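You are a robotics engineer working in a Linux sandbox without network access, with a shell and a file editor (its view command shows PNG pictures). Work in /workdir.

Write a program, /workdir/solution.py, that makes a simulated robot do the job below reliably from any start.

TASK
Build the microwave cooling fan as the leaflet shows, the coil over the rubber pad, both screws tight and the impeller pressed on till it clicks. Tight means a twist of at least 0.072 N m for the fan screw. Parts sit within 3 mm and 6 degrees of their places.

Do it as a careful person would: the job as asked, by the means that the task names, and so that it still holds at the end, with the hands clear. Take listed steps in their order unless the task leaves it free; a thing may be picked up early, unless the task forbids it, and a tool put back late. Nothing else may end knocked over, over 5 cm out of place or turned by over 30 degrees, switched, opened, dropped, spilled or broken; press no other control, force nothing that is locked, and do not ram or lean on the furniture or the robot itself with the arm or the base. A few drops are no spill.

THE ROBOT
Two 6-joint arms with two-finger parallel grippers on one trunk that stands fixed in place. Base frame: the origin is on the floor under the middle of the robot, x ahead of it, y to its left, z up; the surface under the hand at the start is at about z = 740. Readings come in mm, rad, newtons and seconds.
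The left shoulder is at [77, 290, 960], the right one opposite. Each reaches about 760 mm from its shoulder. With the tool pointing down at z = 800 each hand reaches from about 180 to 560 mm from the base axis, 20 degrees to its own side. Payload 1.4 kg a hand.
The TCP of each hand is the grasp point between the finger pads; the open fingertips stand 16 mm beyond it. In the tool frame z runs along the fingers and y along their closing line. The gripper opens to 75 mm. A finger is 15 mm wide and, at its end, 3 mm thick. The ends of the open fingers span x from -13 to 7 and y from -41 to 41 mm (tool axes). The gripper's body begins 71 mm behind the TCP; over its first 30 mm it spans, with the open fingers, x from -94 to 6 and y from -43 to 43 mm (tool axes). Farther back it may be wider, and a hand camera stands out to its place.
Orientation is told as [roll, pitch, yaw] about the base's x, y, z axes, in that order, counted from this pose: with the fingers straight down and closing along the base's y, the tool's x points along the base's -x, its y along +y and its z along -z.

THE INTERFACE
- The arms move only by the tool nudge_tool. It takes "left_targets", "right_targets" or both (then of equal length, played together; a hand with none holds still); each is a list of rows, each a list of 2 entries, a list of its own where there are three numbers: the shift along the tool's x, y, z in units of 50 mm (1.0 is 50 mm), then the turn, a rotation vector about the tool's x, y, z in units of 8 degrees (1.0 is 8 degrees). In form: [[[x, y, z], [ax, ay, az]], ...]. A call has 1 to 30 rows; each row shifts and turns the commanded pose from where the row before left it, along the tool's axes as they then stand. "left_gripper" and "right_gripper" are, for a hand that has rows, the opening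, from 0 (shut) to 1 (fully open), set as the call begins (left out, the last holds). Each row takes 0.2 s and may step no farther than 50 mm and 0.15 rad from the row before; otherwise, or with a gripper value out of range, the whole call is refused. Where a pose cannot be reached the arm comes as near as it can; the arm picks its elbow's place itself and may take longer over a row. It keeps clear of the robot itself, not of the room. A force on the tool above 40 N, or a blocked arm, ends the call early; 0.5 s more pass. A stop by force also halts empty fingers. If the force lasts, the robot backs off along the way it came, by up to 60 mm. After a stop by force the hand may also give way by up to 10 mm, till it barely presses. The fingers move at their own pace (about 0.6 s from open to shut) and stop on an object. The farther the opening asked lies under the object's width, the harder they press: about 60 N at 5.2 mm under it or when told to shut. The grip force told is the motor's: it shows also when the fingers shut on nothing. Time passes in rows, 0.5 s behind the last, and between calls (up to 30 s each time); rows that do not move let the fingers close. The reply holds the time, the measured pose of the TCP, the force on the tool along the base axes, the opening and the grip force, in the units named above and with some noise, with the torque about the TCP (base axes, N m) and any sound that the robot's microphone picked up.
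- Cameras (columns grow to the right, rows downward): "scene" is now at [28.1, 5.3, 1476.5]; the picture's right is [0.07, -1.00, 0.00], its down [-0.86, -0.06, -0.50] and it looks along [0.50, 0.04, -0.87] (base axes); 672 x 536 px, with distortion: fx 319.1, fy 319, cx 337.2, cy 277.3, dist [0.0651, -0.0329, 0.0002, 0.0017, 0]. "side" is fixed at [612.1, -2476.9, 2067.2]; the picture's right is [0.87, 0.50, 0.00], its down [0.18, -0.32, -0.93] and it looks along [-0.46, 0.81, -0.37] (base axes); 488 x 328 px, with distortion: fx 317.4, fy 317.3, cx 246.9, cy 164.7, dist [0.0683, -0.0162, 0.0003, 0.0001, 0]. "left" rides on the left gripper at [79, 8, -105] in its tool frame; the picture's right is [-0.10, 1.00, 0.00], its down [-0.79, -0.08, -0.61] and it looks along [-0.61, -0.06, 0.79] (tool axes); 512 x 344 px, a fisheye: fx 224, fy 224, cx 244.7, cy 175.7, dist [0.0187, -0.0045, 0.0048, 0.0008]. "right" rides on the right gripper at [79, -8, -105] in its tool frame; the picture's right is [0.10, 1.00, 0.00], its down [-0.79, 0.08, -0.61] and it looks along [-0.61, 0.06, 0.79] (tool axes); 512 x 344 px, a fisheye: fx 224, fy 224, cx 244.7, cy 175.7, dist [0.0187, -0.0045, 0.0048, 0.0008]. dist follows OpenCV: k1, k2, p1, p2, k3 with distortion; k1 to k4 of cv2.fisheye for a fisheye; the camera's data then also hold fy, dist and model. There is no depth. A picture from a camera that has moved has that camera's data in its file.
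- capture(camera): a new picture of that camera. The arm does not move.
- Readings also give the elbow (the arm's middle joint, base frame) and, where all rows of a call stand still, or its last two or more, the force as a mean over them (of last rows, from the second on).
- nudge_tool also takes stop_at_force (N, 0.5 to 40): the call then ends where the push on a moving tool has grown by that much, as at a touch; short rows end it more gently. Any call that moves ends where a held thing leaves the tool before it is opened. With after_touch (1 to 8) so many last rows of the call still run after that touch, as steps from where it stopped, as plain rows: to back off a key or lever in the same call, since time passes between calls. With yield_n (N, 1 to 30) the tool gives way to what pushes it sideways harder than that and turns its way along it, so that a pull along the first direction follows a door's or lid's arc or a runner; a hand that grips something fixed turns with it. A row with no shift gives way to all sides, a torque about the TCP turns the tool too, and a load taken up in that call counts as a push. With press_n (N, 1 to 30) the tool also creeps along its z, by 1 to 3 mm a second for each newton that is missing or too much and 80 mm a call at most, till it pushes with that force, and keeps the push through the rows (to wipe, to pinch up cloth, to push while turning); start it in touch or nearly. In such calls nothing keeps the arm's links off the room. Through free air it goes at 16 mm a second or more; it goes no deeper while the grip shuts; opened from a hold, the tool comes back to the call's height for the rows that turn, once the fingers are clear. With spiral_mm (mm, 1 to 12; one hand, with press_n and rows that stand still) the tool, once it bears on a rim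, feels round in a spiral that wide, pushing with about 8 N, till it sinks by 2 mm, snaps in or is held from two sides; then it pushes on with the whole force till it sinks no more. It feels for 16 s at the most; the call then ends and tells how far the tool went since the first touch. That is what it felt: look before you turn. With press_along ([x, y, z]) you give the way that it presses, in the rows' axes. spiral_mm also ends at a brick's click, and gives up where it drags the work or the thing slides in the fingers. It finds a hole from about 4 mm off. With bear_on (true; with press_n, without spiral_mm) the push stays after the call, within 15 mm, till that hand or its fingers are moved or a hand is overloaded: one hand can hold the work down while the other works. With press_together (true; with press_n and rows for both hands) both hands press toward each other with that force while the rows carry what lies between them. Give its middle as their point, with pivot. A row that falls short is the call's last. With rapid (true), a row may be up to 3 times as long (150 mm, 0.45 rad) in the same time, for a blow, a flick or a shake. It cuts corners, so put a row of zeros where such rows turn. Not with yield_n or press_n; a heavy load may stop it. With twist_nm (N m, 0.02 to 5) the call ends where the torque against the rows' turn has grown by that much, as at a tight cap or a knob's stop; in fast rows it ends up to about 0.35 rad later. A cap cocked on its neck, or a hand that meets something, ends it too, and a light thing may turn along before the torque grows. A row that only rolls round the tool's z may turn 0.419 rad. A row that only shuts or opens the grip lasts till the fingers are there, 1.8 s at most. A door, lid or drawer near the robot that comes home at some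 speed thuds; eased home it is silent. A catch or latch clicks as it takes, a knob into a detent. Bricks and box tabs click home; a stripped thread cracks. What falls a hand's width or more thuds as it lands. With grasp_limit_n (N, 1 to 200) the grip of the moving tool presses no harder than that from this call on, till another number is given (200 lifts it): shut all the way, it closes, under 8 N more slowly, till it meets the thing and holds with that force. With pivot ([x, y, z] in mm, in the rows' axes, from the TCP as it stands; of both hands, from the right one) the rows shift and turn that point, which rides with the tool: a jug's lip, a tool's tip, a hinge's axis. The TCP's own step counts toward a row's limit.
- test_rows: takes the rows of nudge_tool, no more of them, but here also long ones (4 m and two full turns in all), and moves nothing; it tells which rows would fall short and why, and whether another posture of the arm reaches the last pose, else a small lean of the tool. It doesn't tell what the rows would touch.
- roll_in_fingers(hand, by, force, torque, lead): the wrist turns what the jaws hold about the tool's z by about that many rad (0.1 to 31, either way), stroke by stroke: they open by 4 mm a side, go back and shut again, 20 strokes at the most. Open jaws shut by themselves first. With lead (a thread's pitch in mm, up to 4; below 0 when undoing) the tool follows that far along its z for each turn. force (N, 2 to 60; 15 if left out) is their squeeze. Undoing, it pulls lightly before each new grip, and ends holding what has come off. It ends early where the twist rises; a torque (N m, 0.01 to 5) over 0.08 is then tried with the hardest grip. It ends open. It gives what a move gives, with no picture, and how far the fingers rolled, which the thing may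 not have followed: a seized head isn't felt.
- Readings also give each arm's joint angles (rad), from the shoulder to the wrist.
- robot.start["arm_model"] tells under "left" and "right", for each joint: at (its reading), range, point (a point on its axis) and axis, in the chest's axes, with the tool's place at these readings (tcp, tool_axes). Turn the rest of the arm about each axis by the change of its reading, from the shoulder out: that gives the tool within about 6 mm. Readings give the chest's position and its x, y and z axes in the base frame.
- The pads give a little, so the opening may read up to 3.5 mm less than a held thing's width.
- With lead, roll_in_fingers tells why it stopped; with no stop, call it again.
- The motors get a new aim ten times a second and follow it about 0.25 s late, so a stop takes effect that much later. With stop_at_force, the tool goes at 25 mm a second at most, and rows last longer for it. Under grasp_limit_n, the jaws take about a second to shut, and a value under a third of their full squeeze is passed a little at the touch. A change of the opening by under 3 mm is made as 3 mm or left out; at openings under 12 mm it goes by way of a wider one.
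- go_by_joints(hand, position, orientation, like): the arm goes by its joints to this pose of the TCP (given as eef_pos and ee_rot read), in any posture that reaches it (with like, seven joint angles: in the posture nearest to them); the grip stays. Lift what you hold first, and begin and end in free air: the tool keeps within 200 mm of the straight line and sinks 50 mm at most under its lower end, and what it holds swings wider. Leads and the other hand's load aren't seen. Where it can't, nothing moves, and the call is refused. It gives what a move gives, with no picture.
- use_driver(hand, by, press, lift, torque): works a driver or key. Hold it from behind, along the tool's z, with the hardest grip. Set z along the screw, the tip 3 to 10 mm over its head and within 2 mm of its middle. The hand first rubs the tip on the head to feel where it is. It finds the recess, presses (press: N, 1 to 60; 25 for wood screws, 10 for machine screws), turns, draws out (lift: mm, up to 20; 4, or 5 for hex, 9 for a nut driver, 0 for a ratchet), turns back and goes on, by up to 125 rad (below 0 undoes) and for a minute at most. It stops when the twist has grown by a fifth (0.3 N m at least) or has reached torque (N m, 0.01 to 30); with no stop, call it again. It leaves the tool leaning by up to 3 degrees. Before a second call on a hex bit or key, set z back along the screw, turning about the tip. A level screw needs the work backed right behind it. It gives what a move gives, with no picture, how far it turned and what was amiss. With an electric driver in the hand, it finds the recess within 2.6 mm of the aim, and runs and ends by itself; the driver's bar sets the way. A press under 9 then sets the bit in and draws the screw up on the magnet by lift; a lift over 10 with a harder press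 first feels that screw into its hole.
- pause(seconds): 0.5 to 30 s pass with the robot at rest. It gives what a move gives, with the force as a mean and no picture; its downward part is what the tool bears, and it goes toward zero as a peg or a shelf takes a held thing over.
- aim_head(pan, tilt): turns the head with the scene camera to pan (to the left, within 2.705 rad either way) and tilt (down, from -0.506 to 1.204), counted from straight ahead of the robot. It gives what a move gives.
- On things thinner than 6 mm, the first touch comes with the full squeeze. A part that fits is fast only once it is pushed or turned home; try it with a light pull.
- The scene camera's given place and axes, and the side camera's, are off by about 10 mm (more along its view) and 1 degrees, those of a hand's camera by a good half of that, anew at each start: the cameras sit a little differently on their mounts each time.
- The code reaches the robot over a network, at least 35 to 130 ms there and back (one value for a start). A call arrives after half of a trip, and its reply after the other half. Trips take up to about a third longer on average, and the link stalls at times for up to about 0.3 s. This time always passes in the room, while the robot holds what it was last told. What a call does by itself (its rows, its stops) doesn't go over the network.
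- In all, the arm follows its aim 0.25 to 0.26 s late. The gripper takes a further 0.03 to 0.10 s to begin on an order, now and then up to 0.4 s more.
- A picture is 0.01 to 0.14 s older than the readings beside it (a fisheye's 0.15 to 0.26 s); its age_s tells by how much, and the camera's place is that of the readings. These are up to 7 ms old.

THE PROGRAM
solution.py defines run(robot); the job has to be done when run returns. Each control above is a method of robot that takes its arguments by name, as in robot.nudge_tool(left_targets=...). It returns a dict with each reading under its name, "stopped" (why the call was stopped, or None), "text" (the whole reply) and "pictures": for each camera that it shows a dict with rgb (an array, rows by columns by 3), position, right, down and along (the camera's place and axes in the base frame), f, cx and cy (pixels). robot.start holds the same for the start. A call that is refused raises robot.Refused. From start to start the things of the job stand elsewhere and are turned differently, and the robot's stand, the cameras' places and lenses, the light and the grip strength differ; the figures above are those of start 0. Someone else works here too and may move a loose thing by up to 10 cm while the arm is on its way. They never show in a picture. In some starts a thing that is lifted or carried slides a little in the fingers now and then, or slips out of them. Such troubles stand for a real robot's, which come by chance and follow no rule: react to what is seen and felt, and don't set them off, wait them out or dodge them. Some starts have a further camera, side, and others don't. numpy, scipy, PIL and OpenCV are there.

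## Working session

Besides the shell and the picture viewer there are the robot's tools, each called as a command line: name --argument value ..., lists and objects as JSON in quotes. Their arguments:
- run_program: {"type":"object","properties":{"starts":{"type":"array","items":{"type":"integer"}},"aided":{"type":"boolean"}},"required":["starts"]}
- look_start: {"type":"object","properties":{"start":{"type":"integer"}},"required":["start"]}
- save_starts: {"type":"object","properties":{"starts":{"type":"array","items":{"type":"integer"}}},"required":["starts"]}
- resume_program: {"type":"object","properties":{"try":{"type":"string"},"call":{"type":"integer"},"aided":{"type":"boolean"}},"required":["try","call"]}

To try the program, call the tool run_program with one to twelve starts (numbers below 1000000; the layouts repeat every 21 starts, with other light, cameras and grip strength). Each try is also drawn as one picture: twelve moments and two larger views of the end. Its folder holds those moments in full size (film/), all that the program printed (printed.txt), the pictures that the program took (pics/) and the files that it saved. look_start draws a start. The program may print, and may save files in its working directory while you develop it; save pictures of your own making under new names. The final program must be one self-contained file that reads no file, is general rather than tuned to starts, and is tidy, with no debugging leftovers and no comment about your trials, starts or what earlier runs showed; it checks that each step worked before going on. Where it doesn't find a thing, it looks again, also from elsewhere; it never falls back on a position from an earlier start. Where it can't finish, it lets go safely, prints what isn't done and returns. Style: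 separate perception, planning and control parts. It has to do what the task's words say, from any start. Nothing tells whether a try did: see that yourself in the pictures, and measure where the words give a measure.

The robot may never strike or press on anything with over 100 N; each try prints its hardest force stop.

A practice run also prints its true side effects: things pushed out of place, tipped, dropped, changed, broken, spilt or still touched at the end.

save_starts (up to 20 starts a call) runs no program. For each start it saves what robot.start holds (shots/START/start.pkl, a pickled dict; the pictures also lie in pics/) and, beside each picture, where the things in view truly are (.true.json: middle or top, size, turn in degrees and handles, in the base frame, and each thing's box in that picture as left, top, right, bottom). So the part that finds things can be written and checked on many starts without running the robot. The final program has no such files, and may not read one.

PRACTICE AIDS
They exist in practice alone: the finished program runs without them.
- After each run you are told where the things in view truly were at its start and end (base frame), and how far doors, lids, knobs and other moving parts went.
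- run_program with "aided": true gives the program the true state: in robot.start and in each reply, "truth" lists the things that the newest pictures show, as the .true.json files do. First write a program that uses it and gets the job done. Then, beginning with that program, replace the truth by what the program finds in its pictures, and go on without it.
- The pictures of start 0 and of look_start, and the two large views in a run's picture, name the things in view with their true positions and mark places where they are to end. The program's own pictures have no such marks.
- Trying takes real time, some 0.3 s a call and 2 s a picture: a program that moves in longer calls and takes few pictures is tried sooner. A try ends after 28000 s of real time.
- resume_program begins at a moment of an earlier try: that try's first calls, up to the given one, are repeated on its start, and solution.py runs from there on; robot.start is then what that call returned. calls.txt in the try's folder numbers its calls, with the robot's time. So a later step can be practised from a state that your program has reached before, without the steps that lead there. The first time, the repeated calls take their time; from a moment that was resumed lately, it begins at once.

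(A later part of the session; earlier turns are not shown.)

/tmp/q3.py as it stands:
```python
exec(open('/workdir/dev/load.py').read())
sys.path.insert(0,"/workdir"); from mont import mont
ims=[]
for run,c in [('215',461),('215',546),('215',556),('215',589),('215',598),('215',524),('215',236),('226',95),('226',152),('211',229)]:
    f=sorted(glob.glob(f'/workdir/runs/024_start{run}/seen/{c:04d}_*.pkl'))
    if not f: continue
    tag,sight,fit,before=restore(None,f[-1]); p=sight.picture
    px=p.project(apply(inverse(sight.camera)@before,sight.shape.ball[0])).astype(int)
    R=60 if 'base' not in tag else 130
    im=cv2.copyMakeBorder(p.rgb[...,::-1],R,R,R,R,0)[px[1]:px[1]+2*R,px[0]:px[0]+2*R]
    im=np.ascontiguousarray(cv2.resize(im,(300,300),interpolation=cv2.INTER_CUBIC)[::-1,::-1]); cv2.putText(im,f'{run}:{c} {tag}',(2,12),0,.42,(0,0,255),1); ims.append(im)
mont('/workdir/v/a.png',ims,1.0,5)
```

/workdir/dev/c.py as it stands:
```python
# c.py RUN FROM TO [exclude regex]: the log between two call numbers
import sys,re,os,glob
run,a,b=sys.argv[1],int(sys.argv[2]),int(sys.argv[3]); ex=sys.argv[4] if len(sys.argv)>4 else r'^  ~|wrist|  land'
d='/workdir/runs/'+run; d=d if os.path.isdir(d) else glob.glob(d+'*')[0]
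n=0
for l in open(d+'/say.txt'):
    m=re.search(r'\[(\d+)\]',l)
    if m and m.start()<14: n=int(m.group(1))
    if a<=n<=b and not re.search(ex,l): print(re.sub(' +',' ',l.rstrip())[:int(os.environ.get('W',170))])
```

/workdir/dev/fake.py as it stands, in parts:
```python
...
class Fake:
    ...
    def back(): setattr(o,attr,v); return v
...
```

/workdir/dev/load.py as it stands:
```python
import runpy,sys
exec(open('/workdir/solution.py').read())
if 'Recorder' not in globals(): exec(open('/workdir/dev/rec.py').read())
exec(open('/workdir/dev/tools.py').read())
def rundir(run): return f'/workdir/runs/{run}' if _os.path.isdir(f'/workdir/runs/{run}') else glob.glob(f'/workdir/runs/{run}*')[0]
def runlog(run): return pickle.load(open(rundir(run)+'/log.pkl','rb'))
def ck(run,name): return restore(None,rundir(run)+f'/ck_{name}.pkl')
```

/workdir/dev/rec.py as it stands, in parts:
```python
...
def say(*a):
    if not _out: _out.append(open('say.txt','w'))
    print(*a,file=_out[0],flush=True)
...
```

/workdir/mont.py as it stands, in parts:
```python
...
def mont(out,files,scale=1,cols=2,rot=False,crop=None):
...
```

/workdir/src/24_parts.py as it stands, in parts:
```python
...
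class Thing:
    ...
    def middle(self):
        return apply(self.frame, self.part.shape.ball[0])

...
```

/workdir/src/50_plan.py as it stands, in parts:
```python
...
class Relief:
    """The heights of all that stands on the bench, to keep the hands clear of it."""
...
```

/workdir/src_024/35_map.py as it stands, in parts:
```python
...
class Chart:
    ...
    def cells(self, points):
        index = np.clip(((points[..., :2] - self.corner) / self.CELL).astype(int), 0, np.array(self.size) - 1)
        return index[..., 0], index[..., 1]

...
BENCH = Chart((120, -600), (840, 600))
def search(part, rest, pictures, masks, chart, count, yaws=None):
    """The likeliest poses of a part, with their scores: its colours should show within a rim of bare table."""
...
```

View /workdir/v/a.png

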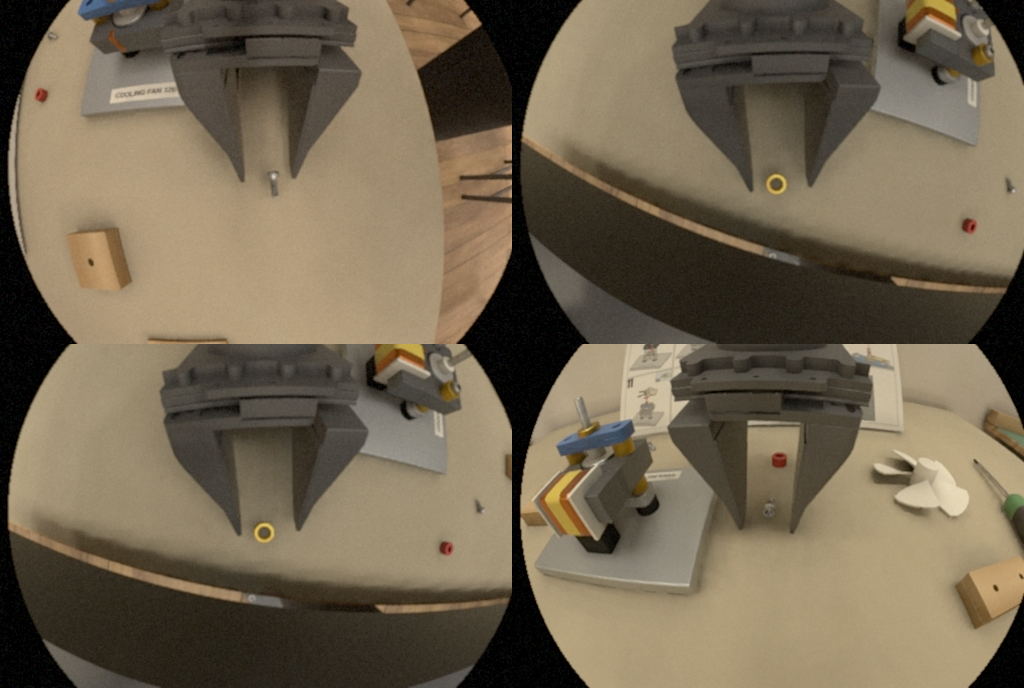

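```bash
cd /workdir; cat dev/q3.py; python dev/q3.py 026_start242 left 275 291 | cut -c1-200; python dev/q3.py 026_start250 left 410 421 | cut -c1-200; python - <<'E'
import pickle
for run,cs in (('026_start242',(272,279,289)),('026_start250',(413,419))):
    start,log=pickle.load(open(f'/workdir/runs/{run}/log.pkl','rb'))
    for c in cs:
        n,k,r=log[c-1]; print(run,c,n,r['left_ft_force'],r['left_moment'],r['left_eef_pos'],r['left_elbow'],[l for l in r['text'].split('\n') if l and not l.startswith(('left_','right_','chest','head','t:','truth','The truth'))][:3])
E
```

```text
# q3.py RUN SIDE A B [rows]: joints (mrad) after each call, change, and lead of the last command
exec(open('/workdir/dev/load.py').read())
run,side,a,b=sys.argv[1],sys.argv[2],int(sys.argv[3]),int(sys.argv[4])
st,log=runlog(run)
K=Kinematics(side,st)
def P(r): return pose(Rotation.from_euler('xyz',r[side+'_ee_rot']).as_matrix(),r[side+'_eef_pos'])@TOOL_DOWN
aim=P(st); q0=None
f=lambda v:' '.join('%4.0f'%x for x in v*1e3)
for i,(n,k,r) in enumerate(log):
    rows=[]
    if n=='capture' and a<=i+1<=b: print(i+1,'capture',[x for x in r if x!='text'][:6], r['text'][:150].replace('\n','|'))
    if n=='go_by_joints' and k['hand']==side: aim=pose(Rotation.from_euler('xyz',k['orientation']).as_matrix(),k['position'])@TOOL_DOWN
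    if n=='nudge_tool' and side+'_targets' in k:
        for s,t in k[side+'_targets']:
            aim=aim@from_twist(np.r_[np.array(s)*50,np.array(t)*np.radians(8)]); rows.append(K.solve(aim))
        if r['stopped']: aim=P(r)
        q=K.refine(K.own_angles(np.array(r[side+'_joint angles'])[K.REAL_JOINTS]),P(r))
        if a<=i+1<=b:
            print(i+1,'%2d'%len(rows),'b%.2f'%K.bend(q),'moved',f(q-q0),'| lead',f(rows[-1]-q))
            if len(sys.argv)>5:
                for w in rows: print('        ',f(w-q0))
        q0=q
275  7 b1.89 moved    7    0   61 -126   -8  -61 | lead   -4    7   -8   -5    0   -4
276 capture ['stopped', 'taken', 'truth'] taken
277  8 b1.89 moved   -0    1   -0   -0  -16 -113 | lead   -5    6   -6   -2   -2   -6
278  6 b1.89 moved    3   -0   -0   -1   -7  -21 | lead   -8    6   -6   -1   -3   -4
279  5 b1.86 moved   -1   30  -37   58   -0    3 | lead   -8   89   21  -73  -16  -16
280 capture ['stopped', 'taken', 'truth'] taken
281  7 b1.87 moved   -1  -55   11   45    3    2 | lead   -6    3  -10    4   -5   -4
282  9 b1.89 moved   -4   33   24 -101   23  127 | lead   -5    1  -11   -3   -2   -5
283  6 b1.90 moved   -3  -39    6   32    0   -1 | lead   -4    8   -7   -2   -5   -2
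284  6 b1.86 moved    2   38  -38  -20    0   -3 | lead   -5    5    9   -7   -2   -2
285  6 b1.87 moved   -0  -33    7   27   -1    1 | lead   -8    5   -8   -0   -4   -3
286  6 b1.89 moved    4   25   28  -42    0   -0 | lead   -7    8   -9   -2   -4   -3
287 capture ['stopped', 'taken', 'truth'] taken
288  7 b1.89 moved   -1    0   -0    0  -20  -89 | lead   -8    5   -4   -3   -0   -5
289  5 b1.86 moved   -0   32  -32   49    0    1 | lead   -7   89   17  -65  -16  -14
290 capture ['stopped', 'taken', 'truth'] taken
291  7 b1.87 moved    1  -56   12   44    3    2 | lead   -8    2  -10    3   -4   -4
410  7 b0.79 moved    9   84  -59  -16   13  -34 | lead    0    7  -13    1    0   -2
411 capture ['stopped', 'taken', 'truth'] taken
412  6 b0.79 moved   -3   -0   -1    2   -9   -0 | lead    1    2  -13    2    0   -0
413  5 b0.79 moved    2    9   -5    1    4   -0 | lead    3   75    0  -13   10   -2
414 capture ['stopped', 'taken', 'truth'] taken
415  8 b0.79 moved   -0  -38    8   28   -3    0 | lead    3    1  -18   10    1   -1
416  7 b0.75 moved   10   50  -48    3   25  -37 | lead    5    9  -11    3    0    0
417 capture ['stopped', 'taken', 'truth'] taken
418  6 b0.75 moved   -0   -1    1    0   -0   16 | lead    3    4  -13    2   -1    7
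419  5 b0.75 moved    0    8   -1   -2    1   -1 | lead    3   75   -5   -9   11   -3
420 capture ['stopped', 'taken', 'truth'] taken
421  7 b0.76 moved    1  -43   14   17   -2   -0 | lead    3   10  -25   22    0   -1
026_start242 272 nudge_tool [3.8, -1.1, 21.7] [1.29, -2.13, -0.61] [204.3, 209.2, 763.2] [272.0, 264.1, 1137.9] ["left joints allow a turn about the tool's z of: [2.443, -1.571]"]
026_start242 279 nudge_tool [2.0, 3.2, 23.2] [0.37, -2.64, 0.32] [204.1, 207.9, 762.3] [268.1, 267.0, 1142.1] ["left joints allow a turn about the tool's z of: [2.618, -1.396]"]
026_start242 289 nudge_tool [1.5, 3.1, 23.6] [0.28, -2.68, 0.38] [202.7, 207.9, 761.4] [268.1, 265.9, 1141.9] ["left joints allow a turn about the tool's z of: [2.443, -1.396]"]
026_start250 413 nudge_tool [-2.5, 2.6, 9.6] [-1.0, -0.02, -0.06] [391.7, 70.0, 760.4] [235.0, 97.0, 1050.0] ["left joints allow a turn about the tool's z of: [1.222, -2.793]"]
026_start250 419 nudge_tool [-3.8, 5.0, 9.8] [-0.93, -0.04, -0.05] [391.4, 70.4, 759.0] [238.1, 96.7, 1046.1] ["left joints allow a turn about the tool's z of: [1.222, -2.793]"]
```

```bash
cd /workdir; cat > dev/f2.py <<'E'
import glob,re
for f in sorted(glob.glob('/workdir/runs/02[3-9]_*/say.txt')):
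    L=open(f).read().split('\n'); plan=ca=ih=None
    for i,l in enumerate(L):
        if ' PLAN ' in l: plan=l
        if 'contact above' in l: ca=l.split()[-1]
        if 'in hand error' in l: ih=l.split('error')[1]
        if 'lifted' in l and plan and 'PLAN screw' in plan and 'relay' not in plan:
            t=[re.findall(r't(\d+)\)',x) for x in L[i+1:i+14] if 'look: off' in x]
            res=next((('FAIL ' +x.split('TROUBLE')[1][:30]) if 'TROUBLE' in x else 'ok' for x in L[i:] if 'TROUBLE' in x or 'CHECKPOINT' in x),'?')
            j=next((k for k,x in enumerate(L[i:]) if 'TROUBLE' in x or 'CHECKPOINT' in x),0)
            n=sum('trim miss' in x for x in L[i:i+j])
            print(f[14:26],re.search(r'tilt \S+ \S+',plan).group(0),'above',ca,'err',re.sub(' +',' ',ih),re.sub(' +',' ',l.split('lifted')[1])[:34],'look',t[:1],'tries',n,res)
E
python dev/f2.py
```

```text
024_start210 tilt 0.60 0.78 above 1.1 err  [-0.63 -0.18 0.41]  7.8 60.1 N (z32 y54 t74) look [] tries 0 FAIL  the right arm does not reach 
024_start210 tilt 0.60 0.78 above 0.4 err  [-0.41 -0.07 0.33]  7.8 60.2 N (z32 y-129 t76) look [['1']] tries 2 ok
024_start211 tilt 0.60 0.78 above 2.7 err  [-0.4 1.99 -0.27]  7.8 57.9 N (z31 y-54 t74) look [] tries 0 FAIL  the left arm does not reach t
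024_start211 tilt 0.60 0.78 above 3.2 err  [-0.82 2.71 0.07]  7.6 58.1 N (z27 y-80 t82) look [['12']] tries 1 ok
024_start211 tilt 0.60 0.78 above 1.9 err  [-0.21 -3.17 0.79]  7.6 57.9 N (z75 y70 t0) (z39 y-51 look [['0', '32']] tries 1 ok
024_start213 tilt 0.60 0.78 above 3.4 err  [ 0.84 -1.89 0.78]  7.8 59.6 N (z36 y-133 t83) look [] tries 0 FAIL  the right arm does not reach 
024_start213 tilt 0.60 0.78 above 3.3 err  [-0.06 -2.12 0.03]  7.8 59.4 N (z29 y-170 t78) look [['3']] tries 1 ok
024_start213 tilt 0.60 0.78 above 3.3 err  [-0.75 -1.73 -0.24]  7.8 60.1 N (z79 y-118 t34) (z41 y look [['44']] tries 1 ok
024_start215 tilt 0.60 0.78 above 4.0 err  [0.06 0.99 0.13]  7.7 60.5 N (z26 y-89 t80) look [['2']] tries 1 ok
024_start219 tilt 0.60 0.78 above 0.2 err  [0.4 0.53 0.3 ]  7.6 60.0 N (z32 y168 t88) look [['13']] tries 5 ok
024_start219 tilt 0.60 0.78 above 1.6 err  [-1.05 -0.16 -0.28]  7.6 60.6 N (z30 y75 t79) (z75 y90 look [['2', '0']] tries 1 ok
025_start235 tilt 0.60 0.78 above 1.4 err  [-0.21 1.14 0.42]  7.7 57.5 N (z29 y-173 t81) look [['4']] tries 1 ok
025_start235 tilt 0.60 0.78 above 0.6 err  [-0.68 1.28 0.09]  7.8 58.0 N (z75 y41 t0) (z31 y-15 look [['0', '10']] tries 1 ok
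025_start237 tilt 0.60 0.78 above -0.2 err  [-0.44 0.44 0.48]  7.8 52.8 N (z36 y77 t116) look [['35']] tries 1 FAIL  the screw has passed beside i
025_start237 tilt 0.60 0.78 above -0.4 err  [-0.33 -1.67 -0.15]  7.8 52.9 N (z29 y-47 t80) look [['1']] tries 1 ok
025_start237 tilt 0.60 0.78 above 0.1 err  [-0.17 0.07 -0.01]  7.8 52.4 N (z29 y89 t78) (z75 y-1 look [['2', '0']] tries 1 ok
025_start238 tilt 0.60 0.78 above 2.8 err  [0.56 1.94 0.81]  7.5 50.5 N (z29 y-108 t75) look [['6']] tries 2 ok
025_start238 tilt 0.60 0.78 above 2.4 err  [ 0.17 -1.64 0.39]  7.8 50.0 N (z75 y-105 t0) (z27 y5 look [['0', '3']] tries 1 ok
025_start243 tilt 0.60 0.78 above -0.8 err  [0.88 0.51 1.46]  7.8 50.5 N (z30 y-150 t74) look [['6']] tries 1 ok
025_start243 tilt 0.60 0.78 above 1.2 err  [-0.05 -0.27 -0.01]  7.8 51.3 N (z75 y-160 t0) (z29 y8 look [['0', '4']] tries 1 ok
025_start244 tilt 0.60 0.78 above -0.3 err  [-0.67 0. 0.53]  7.8 56.1 N (z31 y-43 t78) look [['3']] tries 1 ok
025_start244 tilt 0.60 0.78 above -0.3 err  [-1.76 -0.52 -0.63]  7.6 56.0 N (z75 y-83 t0) (z28 y-8 look [['0', '3']] tries 1 ok
025_start246 tilt 0.60 0.78 above 2.3 err  [ 0.42 -1.24 0.33]  7.6 55.4 N (z29 y-167 t77) look [['3']] tries 4 ok
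025_start246 tilt 0.60 0.78 above 0.3 err  [-0.51 -0.91 -0.1 ]  8.0 55.5 N (z29 y149 t79) look [['3', '0']] tries 1 ok
025_start248 tilt 0.60 0.78 above 1.3 err  [ 0.31 -1.62 0.4 ]  7.7 59.9 N (z28 y154 t79) look [['1']] tries 1 ok
025_start248 tilt 0.60 0.78 above 2.9 err  [1.24 1.71 0.94]  7.7 60.2 N (z31 y117 t79) (z75 y1 look [['2', '0']] tries 1 ok
026_start233 tilt 0.60 0.78 above -0.5 err  [-0.29 -0.91 0.14]  7.6 56.0 N (z27 y-155 t80) look [['1']] tries 1 ok
026_start233 tilt 0.60 0.78 above 3.1 err  [0.88 2.21 0.98]  7.6 56.1 N (z28 y-135 t80) (z75 y look [['2', '0']] tries 1 ok
026_start242 tilt 0.60 0.78 above 1.3 err  [-0.07 -1.14 0.02]  7.6 50.5 N (z32 y108 t92) look [['12']] tries 1 ok
026_start242 tilt 0.60 0.78 above 1.7 err  [0.08 2.03 0.52]  7.6 50.6 N (z75 y-175 t0) (z28 y- look [['0', '7']] tries 4 ok
026_start245 tilt 0.60 0.78 above 0.7 err  [ 0.29 -0.96 0.28]  7.8 52.8 N (z34 y25 t80) look [['1']] tries 1 ok
026_start245 tilt 0.60 0.78 above 0.9 err  [-0.63 -0.36 0.75]  7.8 52.7 N (z75 y69 t0) (z30 y55  look [['0', '0']] tries 1 ok
026_start249 tilt 0.60 0.78 above 1.5 err  [-0.67 1.1 0.03]  7.7 52.6 N (z34 y3 t79) look [] tries 0 FAIL  the base is not where it was
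026_start249 tilt 0.60 0.78 above -0.9 err  [0.15 0.11 0.35]  7.8 53.2 N (z34 y-179 t89) look [['10']] tries 3 ok
026_start249 tilt 0.60 0.78 above 0.1 err  [-0.83 -1.01 -0.2 ]  7.8 53.1 N (z32 y-145 t78) look [['3', '0']] tries 1 ok
026_start250 tilt 0.60 0.78 above 0.5 err  [0.34 1.42 0.54]  7.8 53.2 N (z27 y-19 t79) look [['2']] tries 1 ok
026_start250 tilt 0.60 0.78 above -0.1 err  [0.7 0.78 0.54]  7.8 54.0 N (z75 y-152 t0) (z28 y- look [['0', '2']] tries 1 ok
026_start251 tilt 0.60 0.78 above 0.9 err  [-0.03 -1.2 0.58]  7.7 59.3 N (z29 y53 t73) look [['6']] tries 1 ok
026_start251 tilt 0.60 0.78 above 0.7 err  [-0.73 -2.16 0.15]  7.7 58.6 N (z28 y60 t75) (z75 y11 look [['4', '0']] tries 1 ok
026_start252 tilt 0.60 0.78 above 2.7 err  [ 0.62 -2.19 0.62]  7.6 60.4 N (z34 y52 t98) look [['19']] tries 4 FAIL  the screw has passed beside i
026_start252 tilt 0.60 0.78 above -1.2 err  [-0.79 -0.76 0.26]  7.6 60.1 N (z31 y-145 t79) look [['3']] tries 2 ok
026_start255 tilt 0.60 0.78 above 1.5 err  [-0.05 -0.51 0.79]  7.5 59.7 N (z29 y70 t80) look [['4']] tries 1 ok
026_start255 tilt 0.60 0.78 above 1.1 err  [-0.12 -0.55 0.43]  7.7 60.7 N (z75 y114 t0) (z30 y-3 look [['0', '3']] tries 1 ok
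026_start257 tilt 0.60 0.78 above -0.4 err  [ 0.17 -0.82 0.17]  7.6 60.0 N (z30 y-48 t80) look [] tries 0 FAIL  the base is not where it was
026_start257 tilt 0.60 0.78 above -0.7 err  [-0.42 0.44 0.41]  7.9 59.8 N (z28 y-40 t78) look [['2']] tries 1 ok
026_start257 tilt 0.60 0.78 above 3.2 err  [0.91 2.71 1.06]  7.6 59.7 N (z75 y-103 t0) (z30 y- look [['0', '2']] tries 5 ok
026_start258 tilt 0.60 0.78 above 1.4 err  [0.47 1.45 0.47]  7.7 53.5 N (z28 y-97 t80) look [['0']] tries 3 ok
026_start258 tilt 0.60 0.78 above 1.9 err  [-0.18 -2.03 0.18]  7.9 53.4 N (z75 y-113 t0) (z34 y- look [['0', '16']] tries 7 FAIL  the screw does not go onto th
026_start258 tilt 0.60 0.78 above -0.1 err  [ 0.34 -1.04 0.3 ]  7.7 53.4 N (z75 y-113 t0) (z28 y6 look [['0', '0']] tries 4 FAIL  the screw has passed beside i
026_start258 tilt 0.60 0.78 above 1.7 err  [-0.42 -1.64 0.86]  7.7 53.5 N (z75 y-113 t0) (z28 y- look [['0', '2']] tries 1 ok
026_start268 tilt 0.60 0.78 above 1.2 err  [-0.28 -0.24 -0.05]  7.7 58.9 N (z28 y120 t81) look [['1']] tries 1 ok
026_start268 tilt 0.60 0.78 above -1.2 err  [0.31 0.88 0.45]  7.7 59.0 N (z75 y-78 t0) (z30 y47 look [['0', '1']] tries 1 ok
```

```bash
cd /workdir; cat > dev/f3.py <<'E'
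import glob,re
for f in sorted(glob.glob('/workdir/runs/02[4-9]_*/say.txt')):
    T=open(f).read()
    for seg in T.split('SWING')[1:]:
        seg=re.split('CHECKPOINT',seg)[0]
        rows=[(float(m[0]),float(m[1])) for m in re.findall(r'tighten .*?twist (\S+) held \S+ low \S+ left (\S+)',seg)]
        q=re.findall(r't(\d+) back.*?twist (\S+) left (\S+)',seg)
        k=next((i for i,r in enumerate(rows) if r[0]>0.075 and i+1<len(rows) and rows[i+1][0]>0.06),None)
        print(f[14:26],re.sub(' +',' ',seg.split('\n')[0])[:58],'quick',len(q),'slips',seg.count('SLIP'),'steps',len(rows),'|',' '.join('%.1f:%.0f'%(l,t*1e3) for t,l in rows[max(k-4,0):k+7]) if k is not None else '')
E
python dev/f3.py | cut -c1-230
```

```text
024_start211  right [-0.75 0.65] [-0.06 0. 2.76 2.79 0.7 ] quick 0 slips 2 steps 0 | 
024_start211  right [-1.95 -0.85] [-0.06 -0.08 2.96 2.79 0.7 ] quick 0 slips 0 steps 0 | 
024_start211  right [-0.75 0.65] [0. 0. 2.76 2.74 0.86] quick 0 slips 4 steps 0 | 
024_start211  left [-1.95 -0.65] [-0.06 -0.08 2.92 2.81 0.54] quick 0 slips 1 steps 0 | 
024_start211  right [-1.95 -0.75] [-0.06 -0.08 2.78 2.78 0.71] quick 0 slips 4 steps 0 | 
024_start211  left [-1.95 -0.65] [-0.06 -0.08 2.92 2.86 0.57] quick 0 slips 1 steps 0 | 
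024_start211  right [0.75 1.95] [-0.06 0.08 2.99 2.64 0.96] quick 0 slips 4 steps 0 | 
024_start211  right [0.65 1.95] [-0.06 0.08 2.81 2.65 0.95] quick 0 slips 4 steps 0 | 
024_start211  right [-0.25 0.75] [-0.06 0.08 2.44 2.1 0.95] quick 0 slips 4 steps 0 | 
024_start211  right [0.65 1.95] [-0.06 0.08 2.81 2.58 0.94] quick 0 slips 4 steps 0 | 
024_start211  left [-0.45 0.65] [0.06 0. 2.54 1.18 0.59] quick 0 slips 4 steps 0 | 
024_start211  left [-0.45 0.65] [0.06 0. 2.54 1.11 0.58] quick 0 slips 4 steps 0 | 
024_start213  left [-1.95 -0.65] [-0.06 -0.08 2.82 2.7 0.75] quick 0 slips 4 steps 0 | 
024_start213  left [0.85 1.95] [-0.06 0. 2.67 2.53 0.75] quick 0 slips 4 steps 0 | 
024_start213  left [-0.65 0.75] [0. 0. 2.77 1.78 0.89] quick 0 slips 4 steps 0 | 
024_start213  right [-0.55 0.55] [0.06 0. 2.49 2.74 0.71] quick 0 slips 4 steps 0 | 
024_start213  left [-1.95 -0.65] [-0.06 -0.08 2.82 2.73 0.74] quick 0 slips 4 steps 0 | 
024_start213  left [-0.65 0.75] [0. 0. 2.77 1.78 0.89] quick 0 slips 4 steps 0 | 
024_start219  left [-1.95 -0.65] [-0.06 -0.08 2.79 0.78 1.01] quick 0 slips 4 steps 0 | 
024_start219  left [-1.95 -0.65] [-0.06 -0.08 2.79 0.82 1.01] quick 0 slips 2 steps 0 | 
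024_start219  right [-0.75 0.75] [0. 0. 2.7 1.89 0.77] quick 0 slips 4 steps 0 | 
024_start219  left [-0.55 0.65] [0. 0. 2.89 2.67 0.91] quick 0 slips 0 steps 0 | 
024_start219  right [-1.95 -0.85] [-0.06 0. 2.72 2.25 0.61] quick 0 slips 1 steps 0 | 
026_start233  right [0.7 1.8] [-0.06 0.08 2.84 3.05 0.94] quick 27 slips 2 steps 57 | 4.7:37 4.4:47 4.4:17 4.1:47 4.0:87 3.9:87 3.9:57 3.8:67 3.7:47 3.6:27 3.3:37
026_start233  right [-0.7 0.7] [-0.06 0. 2.77 2.52 0.64] quick 6 slips 4 steps 0 | 
026_start233  right [-0.7 0.7] [0. 0. 2.76 2.44 0.75] quick 0 slips 0 steps 0 | 
026_start233  right [-0.7 0.7] [0. 0. 2.76 2.29 0.8 ] quick 3 slips 0 steps 0 | 
026_start242  left [0.6 1.8] [-0.06 0.08 2.79 2.92 1.8 ] quick 24 slips 0 steps 78 | -3.1:37 -3.3:37 -3.6:37 -3.8:67 -3.9:87 -4.0:87 -4.0:47 -4.1:57 -4.2:47 -4.3:27 -4.5:147
026_start242  right [-0.7 0.8] [0. 0. 2.7 2.5 0.76] quick 18 slips 2 steps 50 | -2.2:-11 -2.4:-1 -2.7:29 -3.0:-11 -3.2:139 -3.3:69 -3.4:129 -3.4:119 -3.5:39 -3.7:89 -3.8:99
026_start245  right [-1.8 -1. ] [ 0. -0.08 2.51 2.46 0.72] quick 37 slips 0 steps 51 | -2.9:42 -3.1:42 -3.2:2 -3.4:72 -3.5:82 -3.6:62 -3.7:142 -3.7:142 -3.8:112 -3.8:82
026_start245  right [-0.4 0.5] [0.12 0. 2.19 4.9 0.58] quick 33 slips 2 steps 58 | -3.5:29 -3.5:39 -3.8:29 -4.0:19 -4.3:99 -4.3:69 -4.4:79 -4.5:109 -4.6:129 -4.6:169 -4.6:129
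026_start249  left [-0.5 0.1] [0.24 0.08 1.28 1.9 0.47] quick 59 slips 1 steps 5 | 
026_start250  right [-0.7 0.8] [-0.06 0. 2.64 2.96 0.64] quick 19 slips 8 steps 52 | -2.9:54 -3.0:104 -3.1:14 -3.2:-56 -3.3:154 -3.4:164 -3.4:124 -3.5:104
026_start250  right [-1.8 -0.7] [-0.06 -0.08 2.89 2.38 0.85] quick 27 slips 1 steps 58 | -4.3:23 -4.3:43 -4.4:73 -4.6:53 -4.7:123 -4.7:143 -4.7:113 -4.8:113
026_start251  left [1. 1.8] [0. 0.08 2.41 2.79 0.68] quick 37 slips 5 steps 0 | 
026_start251  right [-1.8 -0.9] [ 0. -0.08 2.27 3.02 0.66] quick 2 slips 3 steps 32 | 
026_start251  left [1. 1.8] [0. 0.08 2.41 2.78 0.66] quick 0 slips 2 steps 16 | -1.7:3 -2.0:23 -2.0:63 -2.2:23 -2.4:103 -2.4:93 -2.5:23 -2.7:103 -2.8:143 -2.8:53 -2.9:83
026_start251  left [-0.4 0.3] [0.12 0. 2.24 2.49 0.55] quick 42 slips 5 steps 32 | 
026_start255  left [-1.8 -0.7] [-0.06 -0.08 2.83 2.26 0.76] quick 26 slips 4 steps 36 | 
026_start255  left [-1.8 -0.7] [-0.06 -0.08 2.83 2.26 0.76] quick 0 slips 3 steps 0 | 
026_start255  right [-0.7 0.7] [0. 0. 2.76 1.87 0.56] quick 0 slips 0 steps 11 | -2.0:63 -2.1:73 -2.2:73 -2.3:63 -2.5:103 -2.5:93 -2.5:123 -2.6:73 -2.7:163 -2.8:133 -2.8:133
026_start255  left [-0.7 0.7] [0. 0. 2.74 2.41 0.76] quick 20 slips 0 steps 48 | -2.7:5 -3.0:55 -3.1:95 -3.2:-65 -3.4:125 -3.5:135 -3.5:135 -3.6:65
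026_start257  left [-0.6 0.7] [0. 0. 2.88 1.83 1.06] quick 22 slips 0 steps 46 | -2.2:-14 -2.3:16 -2.6:36 -2.8:56 -2.9:76 -3.0:96 -3.1:116 -3.1:146 -3.2:116 -3.2:96
026_start257  right [-0.8 0.7] [0. 0. 2.67 2.09 1.37] quick 19 slips 0 steps 44 | -2.4:16 -2.6:46 -2.7:56 -2.9:46 -3.0:86 -3.0:126 -3.1:126 -3.1:156 -3.2:146
026_start258  left [-0.6 0.3] [0.06 0. 2.58 2.14 0.8 ] quick 32 slips 1 steps 44 | -2.3:22 -2.6:72 -2.7:62 -2.8:72 -2.9:92 -2.9:162 -3.0:142 -3.0:152
026_start258  left [-0.4 0.3] [0.18 0. 1.95 4.82 0.64] quick 13 slips 7 steps 0 | 
026_start258  left [-0.4 0.3] [0.18 0. 1.95 5.1 0.63] quick 5 slips 0 steps 0 | 
026_start268  left [-0.4 0.4] [0.12 0. 2.32 4.47 0.52] quick 20 slips 3 steps 0 | 
026_start268  left [-0.4 0.4] [0.18 0. 1.8 3.34 0.67] quick 14 slips 4 steps 0 | 
026_start268  left [-0.4 0.4] [0.18 0. 1.8 3.22 0.67] quick 1 slips 0 steps 74 | -3.6:30 -3.9:30 -3.9:20 -4.2:40 -4.3:80 -4.4:70 -4.6:80 -4.7:80 -4.7:70 -4.8:70 -5.0:100
026_start268  left [1. 1.8] [0. 0.08 2.52 3.25 0.62] quick 15 slips 1 steps 0 | 
026_start268  left [1. 1.8] [0. 0.08 2.52 3.38 0.62] quick 22 slips 0 steps 38 | 
```

```bash
cd /workdir; grep -n "SWING" runs/026_start250/say.txt runs/026_start255/say.txt | cut -c1-80; W=135 python dev/c.py 026_start250 478 640 'wrist|~|truth|land|look' | sed 's/(z75 y[-0-9]* t0)//' | head -90
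```

```text
runs/026_start250/say.txt:526:[515] SWING right [-0.7  0.8] [-0.06  0.    2.64  
runs/026_start250/say.txt:692:[786] SWING right [-1.8 -0.7] [-0.06 -0.08  2.89  
runs/026_start255/say.txt:463:[438] SWING left [-1.8 -0.7] [-0.06 -0.08  2.83  2
runs/026_start255/say.txt:602:[645] SWING left [-1.8 -0.7] [-0.06 -0.08  2.83  2
runs/026_start255/say.txt:630:[690] SWING right [-0.7  0.7] [0.   0.   2.76 1.87
runs/026_start255/say.txt:652:[725] SWING left [-0.7  0.7] [0.   0.   2.74 2.41 
 [481] contact above -1.1
 [481] in hand error [-0.38 0.84 0.34]
 [482] closed 2.4 54.2 N [11.66 -0. 12.14]
 [483] lifted 2.4 53.8 N  (z24 y124 t81)
[490] PLAN screw left cost 1.3 [383.49 98.88 743.58] tilt 0.60 0.78 J6 -1.4 -1.5 bend 1.66 0.91 grip 8.6
 [497] contact above -0.1
 [497] in hand error [0.7 0.78 0.54]
 [498] closed 7.8 53.9 N [11.32 0. 25.64]
 [499] lifted 7.8 54.0 N  (z28 y-161 t80)
 [508] trim miss 0.43 probe 0.0 dip depth 4.8 [ 0.76 -0.82]
 [509] rub depth 10.0 [-0.98 -0.79]
 tip blue [255 255 255 255 255 255]
CHECKPOINT 12 call 515 t 884.7 cpu 62
[515] SWING right [-0.7 0.8] [-0.06 0. 2.64 2.96 0.64]
 idle [0.04, 0.07, 0.09]
 [531] t919 back [-0.6 0.1 -0.8] end [ 0.7 -0.5] held 7.8 low -1.0 twist -0.017 left 33.1  (z75 y-159 t0)
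 [533] t925 back [ 0.4 -1.2 -0.7] end [-1.1 0.3] held 7.8 low -1.1 twist 0.027 left 31.6  (z75 y-159 t0)
 [535] t931 back [-0.9 -1.4 -0.8] end [-2.7 0.4] held 7.8 low -1.3 twist 0.042 left 30.1  (z75 y-159 t0)
 [539] t941 back [1.7 1.7 1.8] end [2.6 0.3] held 7.8 low 2.4 twist 0.022 left 28.6  (z75 y-159 t0)
 down [542] 1.7 -> -0.6
 [543] t950 back [1. 0.3 1.7] end [0.1 0.5] held 7.8 low 0.0 twist -0.002 left 27.1 (z74 y137 t0) 
 down [548] 7.6 -> -0.8
 [549] t962 back [0.8 0.3 7.6] end [-2.1 1. ] held 7.8 low -0.8 twist 0.009 left 25.6 (z74 y55 t0) 
 [551] t968 back [-1.5 -0.7 -0.4] end [-2.2 0.8] held 7.8 low -0.0 twist 0.007 left 24.1 (z74 y-29 t0) 
 down [556] 7.8 -> 0.1
 [557] t981 back [ 1.7 -0.9 7.8] end [-5.3 1.2] held 7.8 low 0.4 twist 0.007 left 22.8 (z74 y-107 t0) 
 down [561] 2.0 -> -0.9
 [562] t991 back [-0.3 -0.3 2. ] end [-4.3 1. ] held 7.8 low -0.6 twist -0.034 left 21.2 (z74 y158 t0) 
 down [566] 2.2 -> -1.1
 [567] t1002 back [ 0.2 -0.2 2.2] end [-1.7 1.2] held 7.8 low -0.1 twist -0.031 left 19.6 (z73 y64 t0) 
 down [572] 5.8 -> -0.9
 [573] t1014 back [3.3 0.9 5.8] end [-2.8 1.5] held 7.8 low -0.2 twist 0.032 left 18.2 (z73 y-21 t0) 
 down [576] 4.9 -> -0.8
 [577] t1023 back [-0.4 0. 4.9] end [-1.4 1.2] held 7.8 low -0.3 twist 0.019 left 16.7 (z73 y-111 t0) 
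 down [582] 3.3 -> 14.5
 SLIP [583]
 down [589] 10.6 -> 3.9
 down [591] 3.9 -> 6.6
 SLIP [592]
 down [599] -2.6 -> -2.0
 [600] t1061 back [ 1.8 0.8 -2.6] end [1.2 0.2] held 7.8 low -0.2 twist 0.018 left 15.2 (z73 y-154 t0) 
 down [603] 0.4 -> 1.6
 [604] t1070 back [-0.4 -1.5 0.4] end [-4.9 -3. ] held 7.8 low -5.8 twist 0.007 left 13.7 (z73 y116 t0) 
 down [607] 5.7 -> 1.6
 [608] t1078 back [1.2 1.1 5.7] end [2.2 1.3] held 7.3 low 3.6 twist -0.014 left 12.2 (z73 y19 t0) 
 down [613] 6.2 -> -4.6
 SLIP [614]
 down [620] 3.0 -> -6.9
 [621] t1101 back [ 0. -0. 3.] end [-1.6 -0.6] held 7.6 low 0.6 twist 0.027 left 10.7 (z72 y-80 t0) 
 down [624] 2.0 -> -6.2
 [625] t1109 back [-0.3 -0.5 2. ] end [-2.8 -0.1] held 7.8 low 0.5 twist 0.016 left 9.3 (z72 y-166 t0) 
 down [628] 0.9 -> -4.0
 [629] t1118 back [-0.9 0.1 0.9] end [-3.4 0.4] held 7.8 low 1.1 twist 0.005 left 7.9 (z72 y112 t0) 
 [633] t1128 back [-4.7 -3.2 -7.9] end [-1.2 -1.4] held 7.8 low -1.5 twist 0.004 left 6.3 (z72 y15 t0) 
 down [636] 3.5 -> 1.0
 tighten [638] [-0.7 0.5 3.5] roll 0.07 twist 0.014 held 7.8 low 4.0 left 6.2 (z72 y6 t0) 
 tighten [639] roll 0.31 twist 0.004 held 7.8 low 2.1 left 6.0 (z72 y-8 t0) 
 tighten [640] roll 0.57 twist 0.014 held 7.8 low 2.2 left 5.7 (z72 y-23 t0) 
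```

```bash
cd /workdir; cat src/35_map.py | head -150; cat dev/g1.py; ls runs/*/ck_0.pkl | sed 's/runs.//; s/.ck_0.pkl//' | awk -F'start' '{printf "%s(%d) ", $0, $2%21}'
```

```text
# ======================================================================
# Perception: the bench from above
# ======================================================================

class Chart:
    """A grid of cells over the bench; rows run along x and columns along y."""

    CELL = 2.0

    def __init__(self, low, high):
        self.corner = np.array(low, float)
        self.size = tuple(4 * np.ceil((np.array(high) - low) / self.CELL / 4).astype(int))

    def cells(self, points):
        index = np.clip(((points[..., :2] - self.corner) / self.CELL).astype(int), 0, np.array(self.size) - 1)
        return index[..., 0], index[..., 1]

    def centres(self, stride=1):
        axes = [(np.arange(n // stride) + 0.5) * stride * self.CELL for n in self.size]
        return np.stack(np.meshgrid(*axes, indexing="ij"), -1) + self.corner

    def lay(self, picture, layers, height):
        """A picture's layers laid onto a level plane above the table, and how sharply it sees each cell."""
        coarse = self.centres(4)
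        points = np.dstack([coarse, np.full(coarse.shape[:2], TABLE_Z + height)])
        camera = picture.camera
        pixels = cv2.resize(picture.project(apply(inverse(camera), points)).astype(np.float32), self.size[::-1])
        sharpness = (camera[2, 3] - TABLE_Z - height) * 300 ** 2 / norm(points - camera[:3, 3]) ** 3
        return (cv2.remap(layers, pixels, None, cv2.INTER_LINEAR),
                cv2.resize(np.clip(sharpness, 0, 2).astype(np.float32), self.size[::-1]))

    def fuse(self, pictures, masks, colour, height):
        """How well each cell has a colour, the sharper pictures counting more; and how well it is seen."""
        total, weight = np.zeros(self.size, np.float32), np.zeros(self.size, np.float32)
        for picture, mask in zip(pictures, masks):
            laid, sharpness = self.lay(picture, cv2.merge([picture.share(colour) * mask, 255 * mask]), height)
            sharpness *= sharpness / 255
            total += laid[..., 0] * sharpness
            weight += laid[..., 1] * sharpness
        return total / (weight + 1e-4), weight

    @classmethod
    def around(cls, point, reach):
        return cls(point[:2] - reach, point[:2] + reach)

    @classmethod
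    def disc(cls, radius):
        offsets = np.arange(-(radius // cls.CELL), radius // cls.CELL + 1) * cls.CELL
        return (np.hypot(offsets, offsets[:, None]) <= radius).astype(np.uint8)

    @classmethod
    def footprint(cls, points, reach):
        """The cells under these points, in a square of cells whose middle is the origin."""
        half = int(reach / cls.CELL) + 1
        out = np.zeros((2 * half + 1, 2 * half + 1), np.float32)
        out[tuple(np.rint(points[:, :2] / cls.CELL).astype(int).T + half)] = 1
        return out


BENCH = Chart((120, -600), (840, 600))


def search(part, rest, pictures, masks, chart, count, yaws=None):
    """The likeliest poses of a part, with their scores: its colours should show within a rim of bare table."""
    layers = [chart.fuse(pictures, masks, patch.colour, patch.height) for patch in part.patches]
    bare, seen = chart.fuse(pictures, masks, BARE, part.patches[0].height)
    free = np.where(seen > 1e-3, bare, 0.6).astype(np.float32)
    if yaws is None:
        period = part.period if lean(rest) < 1 else 2 * np.pi
        yaws = np.arange(0, period, np.clip(6 / part.shape.ball[1], 0.12, 0.4)) if period else [0.0]
    skin, reach = part.shape.skin, norm(apply(rest, part.shape.skin)[:, :2]).max() + 10
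    scores = np.ones((len(yaws), *chart.size), np.float32)
    for score, yaw in zip(scores, yaws):
        points = apply(turn(2, yaw) @ rest, skin)
        for patch, (layer, _) in zip(part.patches, layers):
            inside = chart.footprint(points[(skin[:, 1] > patch.ys[0]) & (skin[:, 1] < patch.ys[1])], reach)
            score *= mean_under(layer, inside) ** (1 / len(layers))
        whole = chart.footprint(points, reach)
        score *= mean_under(free, cv2.dilate(whole, chart.disc(9)) - cv2.dilate(whole, chart.disc(3))) ** min(2, 35 / reach)
    best, centres, found = scores.max(0), chart.centres(), []
    for _ in range(count):
        cell = np.unravel_index(best.argmax(), best.shape)
        found.append((best[cell], planar(*centres[cell], yaws[scores[:, cell[0], cell[1]].argmax()]) @ rest))
        best[norm(centres - centres[cell]) < max(13, 0.7 * part.shape.ball[1])] = -1
    return found


def mean_under(layer, cells):
    return np.maximum(cv2.filter2D(layer, -1, cells / cells.sum(), borderType=cv2.BORDER_CONSTANT), 0)


def map_clutter(pictures, things):
    """The heights of whatever else stands on the bench, and the cells that are bare table."""
    masks = [picture.beside(things) for picture in pictures]
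    bare, seen = BENCH.fuse(pictures, masks, BARE, 1)
    bare = opened(bare > 0.5, 4)
    outline = max(cv2.findContours(opened(bare, 16), cv2.RETR_EXTERNAL, cv2.CHAIN_APPROX_SIMPLE)[0], key=cv2.contourArea)
    top = cv2.erode(cv2.fillConvexPoly(np.zeros_like(bare), cv2.convexHull(outline), 1), BENCH.disc(6))
    heights, standing = np.zeros(BENCH.size, np.float32), (top > bare) & (seen > 1e-4)
    for level, ceiling in ((3, 11), (11, 20), (20, 32)):
        open_air, seen = BENCH.fuse(pictures, masks, BARE, level)
        heights[standing & (open_air < 0.3) & (seen > 1e-4)] = TABLE_Z + ceiling
    heights = cv2.morphologyEx(heights, cv2.MORPH_OPEN, np.ones((2, 2), np.uint8))
    wooden = cv2.dilate(opened(BENCH.fuse(pictures, masks, WOOD, 10)[0] > 0.4, 4), BENCH.disc(6)) > 0
    heights[wooden] = np.minimum(heights[wooden], TABLE_Z + 19)
    leaflet = find_leaflet(pictures, bare, top, things)
    if leaflet.any():
        heights[leaflet] = leaning_heights(BENCH.centres()[leaflet])
    return heights, bare * top > 0


def find_leaflet(pictures, bare, top, things):
    """The cells that the leaflet stands on or hides: the wide pale stretch nearest to the first thing."""
    covered = 1 - bare
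    for thing in things:
        covered[norm(BENCH.centres() - thing.middle[:2]) < thing.radius] = 0
    pale = cv2.blur(BENCH.fuse(pictures, [picture.clear for picture in pictures], GREY, 1)[0], (25, 25)) > 0.4
    core = (depth_inside(covered) > 58) & (top > 0) & pale
    if core.any():
        labels = cv2.connectedComponents(core.astype(np.uint8))[1]
        core = labels == labels[core][norm(BENCH.centres()[core] - things[0].middle[:2]).argmin()]
    return (depth_inside(~core) < 100) & (opened(covered, 10) > 0)


def leaning_heights(places):
    """How high the leaflet may stand over its places: it leans back from their longest side that faces the robot."""
    middle = places.mean(0)
    angles = np.arctan2(middle[1], middle[0]) + np.arange(-1.2, 1.21, 0.04)
    depths = places @ np.array([np.cos(angles), np.sin(angles)])
    depths -= depths.min(0)
    return TABLE_Z + np.minimum(35 + 3.3 * depths[:, (depths < 14).sum(0).argmax()], 300)


def opened(cells, radius):
    return cv2.morphologyEx(cells.astype(np.uint8), cv2.MORPH_OPEN, Chart.disc(radius))


def depth_inside(cells):
    """How far (mm) each cell lies inside a region."""
    return Chart.CELL * cv2.distanceTransform(cells.astype(np.uint8), cv2.DIST_L2, 5)
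exec(open('/workdir/dev/load.py').read())
def tilt(T): return np.arccos(-T[2,2])*np.sign(T[2,0]+1e-9)
def get(k):
    if '_' in k: c=ck(k,'0'); arms,b,P=c.arms,c.bench,c.pictures
    else:
        arms,b,T=ck(f'016_start{k}','bench'); A,P,_=ck(f'016_start{k}','survey')
        for p in P: p.arm=arms[p.arm.side]; p._values=None
        arms=list(arms.values())
    for a in arms: a.mishaps=[]
    b.loose=[t for t in b.loose if t.part is not SCREW]; b.find(SCREW,P); b.clutter,b.bare=map_clutter(P,b.things)
    return arms,b,P
if __name__=='__main__':
  for k in sys.argv[1:]:
    arms,b,P=get(k); t0=time.process_time(); print('LAYOUT',k,b.base.frame[:2,3],'%.2f'%heading(b.base.frame))
    for _ in range(4):
        tr=plan_gathering(arms,b)
        if not tr: break
        print('  DRAG',tr.grasp.thing.part.name,tr.grasp.arm.side,tr.grasp.thing.middle,tr.cost); tr.grasp.thing.frame=tr.goal
    for slot in LEAFLET:
        for _ in range(3):
            tr=plan_fetch(arms,b,slot,_)
            if not tr: print('  %-12s NONE'%slot.part.name,[t.middle for t in b.loose if t.part is slot.part]); break
            g=tr.grasp; tool=tr.goal@inverse(g.held); q=g.arm.calibration.joints(tool)[0]
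            if tr.cost>3.0: print('  %-12s %s %s cost %.1f (pick %.1f open %d askew %.2f bend %.2f) tilt pick %.2f place %.2f J6 %.1f bend %.2f grip %d'%(slot.part.name,g.arm.side[0],'RELAY' if tr.relay else '',tr.cost,g.cost,g.opening,g.askew,g.arm.kinematics.bend(g.arm.calibration.joints(g.tool)[0]),tilt(g.tool),tilt(tool),q[5],g.arm.kinematics.bend(g.arm.calibration.joints(moved(tool,(b.top+20-slot.seat)*UP))[0]),g.grip.width if g.grip else -1),g.thing.middle[:2].round(),tr.goal[:2,3].round())
            b.remove(g.thing)
            if not tr.relay: break
            b.loose.append(Thing(g.thing.part,tr.goal))
        b.built.append(Thing(slot.part,slot.frame))
    print('  cpu %.1f'%(time.process_time()-t0))
018_start1(1) 018_start5(5) 019_start1(1) 019_start13(13) 019_start3(3) 019_start5(5) 019_start8(8) 019_start9(9) 020_start1(1) 020_start3(3) 020_start5(5) 020_start7(7) 020_start8(8) 020_start9(9) 021_start1(1) 021_start10(10) 021_start3(3) 021_start5(5) 021_start7(7) 024_start210(0) 024_start211(1) 024_start213(3) 024_start215(5) 024_start218(8) 024_start219(9) 024_start220(10) 024_start226(16) 025_start233(2) 025_start235(4) 025_start237(6) 025_start238(7) 025_start242(11) 025_start243(12) 025_start244(13) 025_start245(14) 025_start246(15) 025_start248(17) 025_start249(18) 026_start233(2) 026_start242(11) 026_start245(14) 026_start249(18) 026_start250(19) 026_start251(20) 026_start252(0) 026_start255(3) 026_start257(5) 026_start258(6) 026_start268(16) 
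```

```bash
cd /workdir; cat > dev/f4.py <<'E'
exec(open('/workdir/dev/load.py').read())
R=dict(enumerate('026_start252 024_start211 026_start233 026_start255 025_start235 026_start257 026_start258 025_start238 024_start218 024_start219 024_start220 026_start242 025_start243 025_start244 026_start245 025_start246 026_start268 025_start248 026_start249 026_start250 026_start251'.split()))
if __name__=='__main__':
  from mont import mont
  ims=[]
  for k in (0,1,2,3,6,7,8,9,10,12,14,16,18,19,20):
    c=ck(R[k],'0'); b=c.bench
    H=Relief(b.things,b.clutter).heights; Hc=b.clutter
    im=np.zeros(H.shape+(3,),np.uint8); im[b.bare]=(70,70,70); im[H>0]=(0,200,0); im[(Hc>0)]=np.c_[0*Hc[Hc>0],0*Hc[Hc>0]+np.clip((Hc[Hc>0]-740)*5,0,200),0*Hc[Hc>0]+255]
    i,j=BENCH.cells(b.base.middle); im=im[max(i-110,0):i+70,j-110:j+110][::-1,::-1].copy()
    im=cv2.resize(im,None,fx=1.4,fy=1.4,interpolation=cv2.INTER_NEAREST); cv2.putText(im,'%d (%d,%d)'%(k,*b.base.middle[:2]),(3,14),0,.5,(255,255,255),1); ims.append(im)
  mont('/workdir/v/a.png',ims,1.0,5)
E
rm -f v/a.png; PYTHONPATH=$PYTHONPATH:/workdir python dev/f4.py
```

```text
(no output)
```

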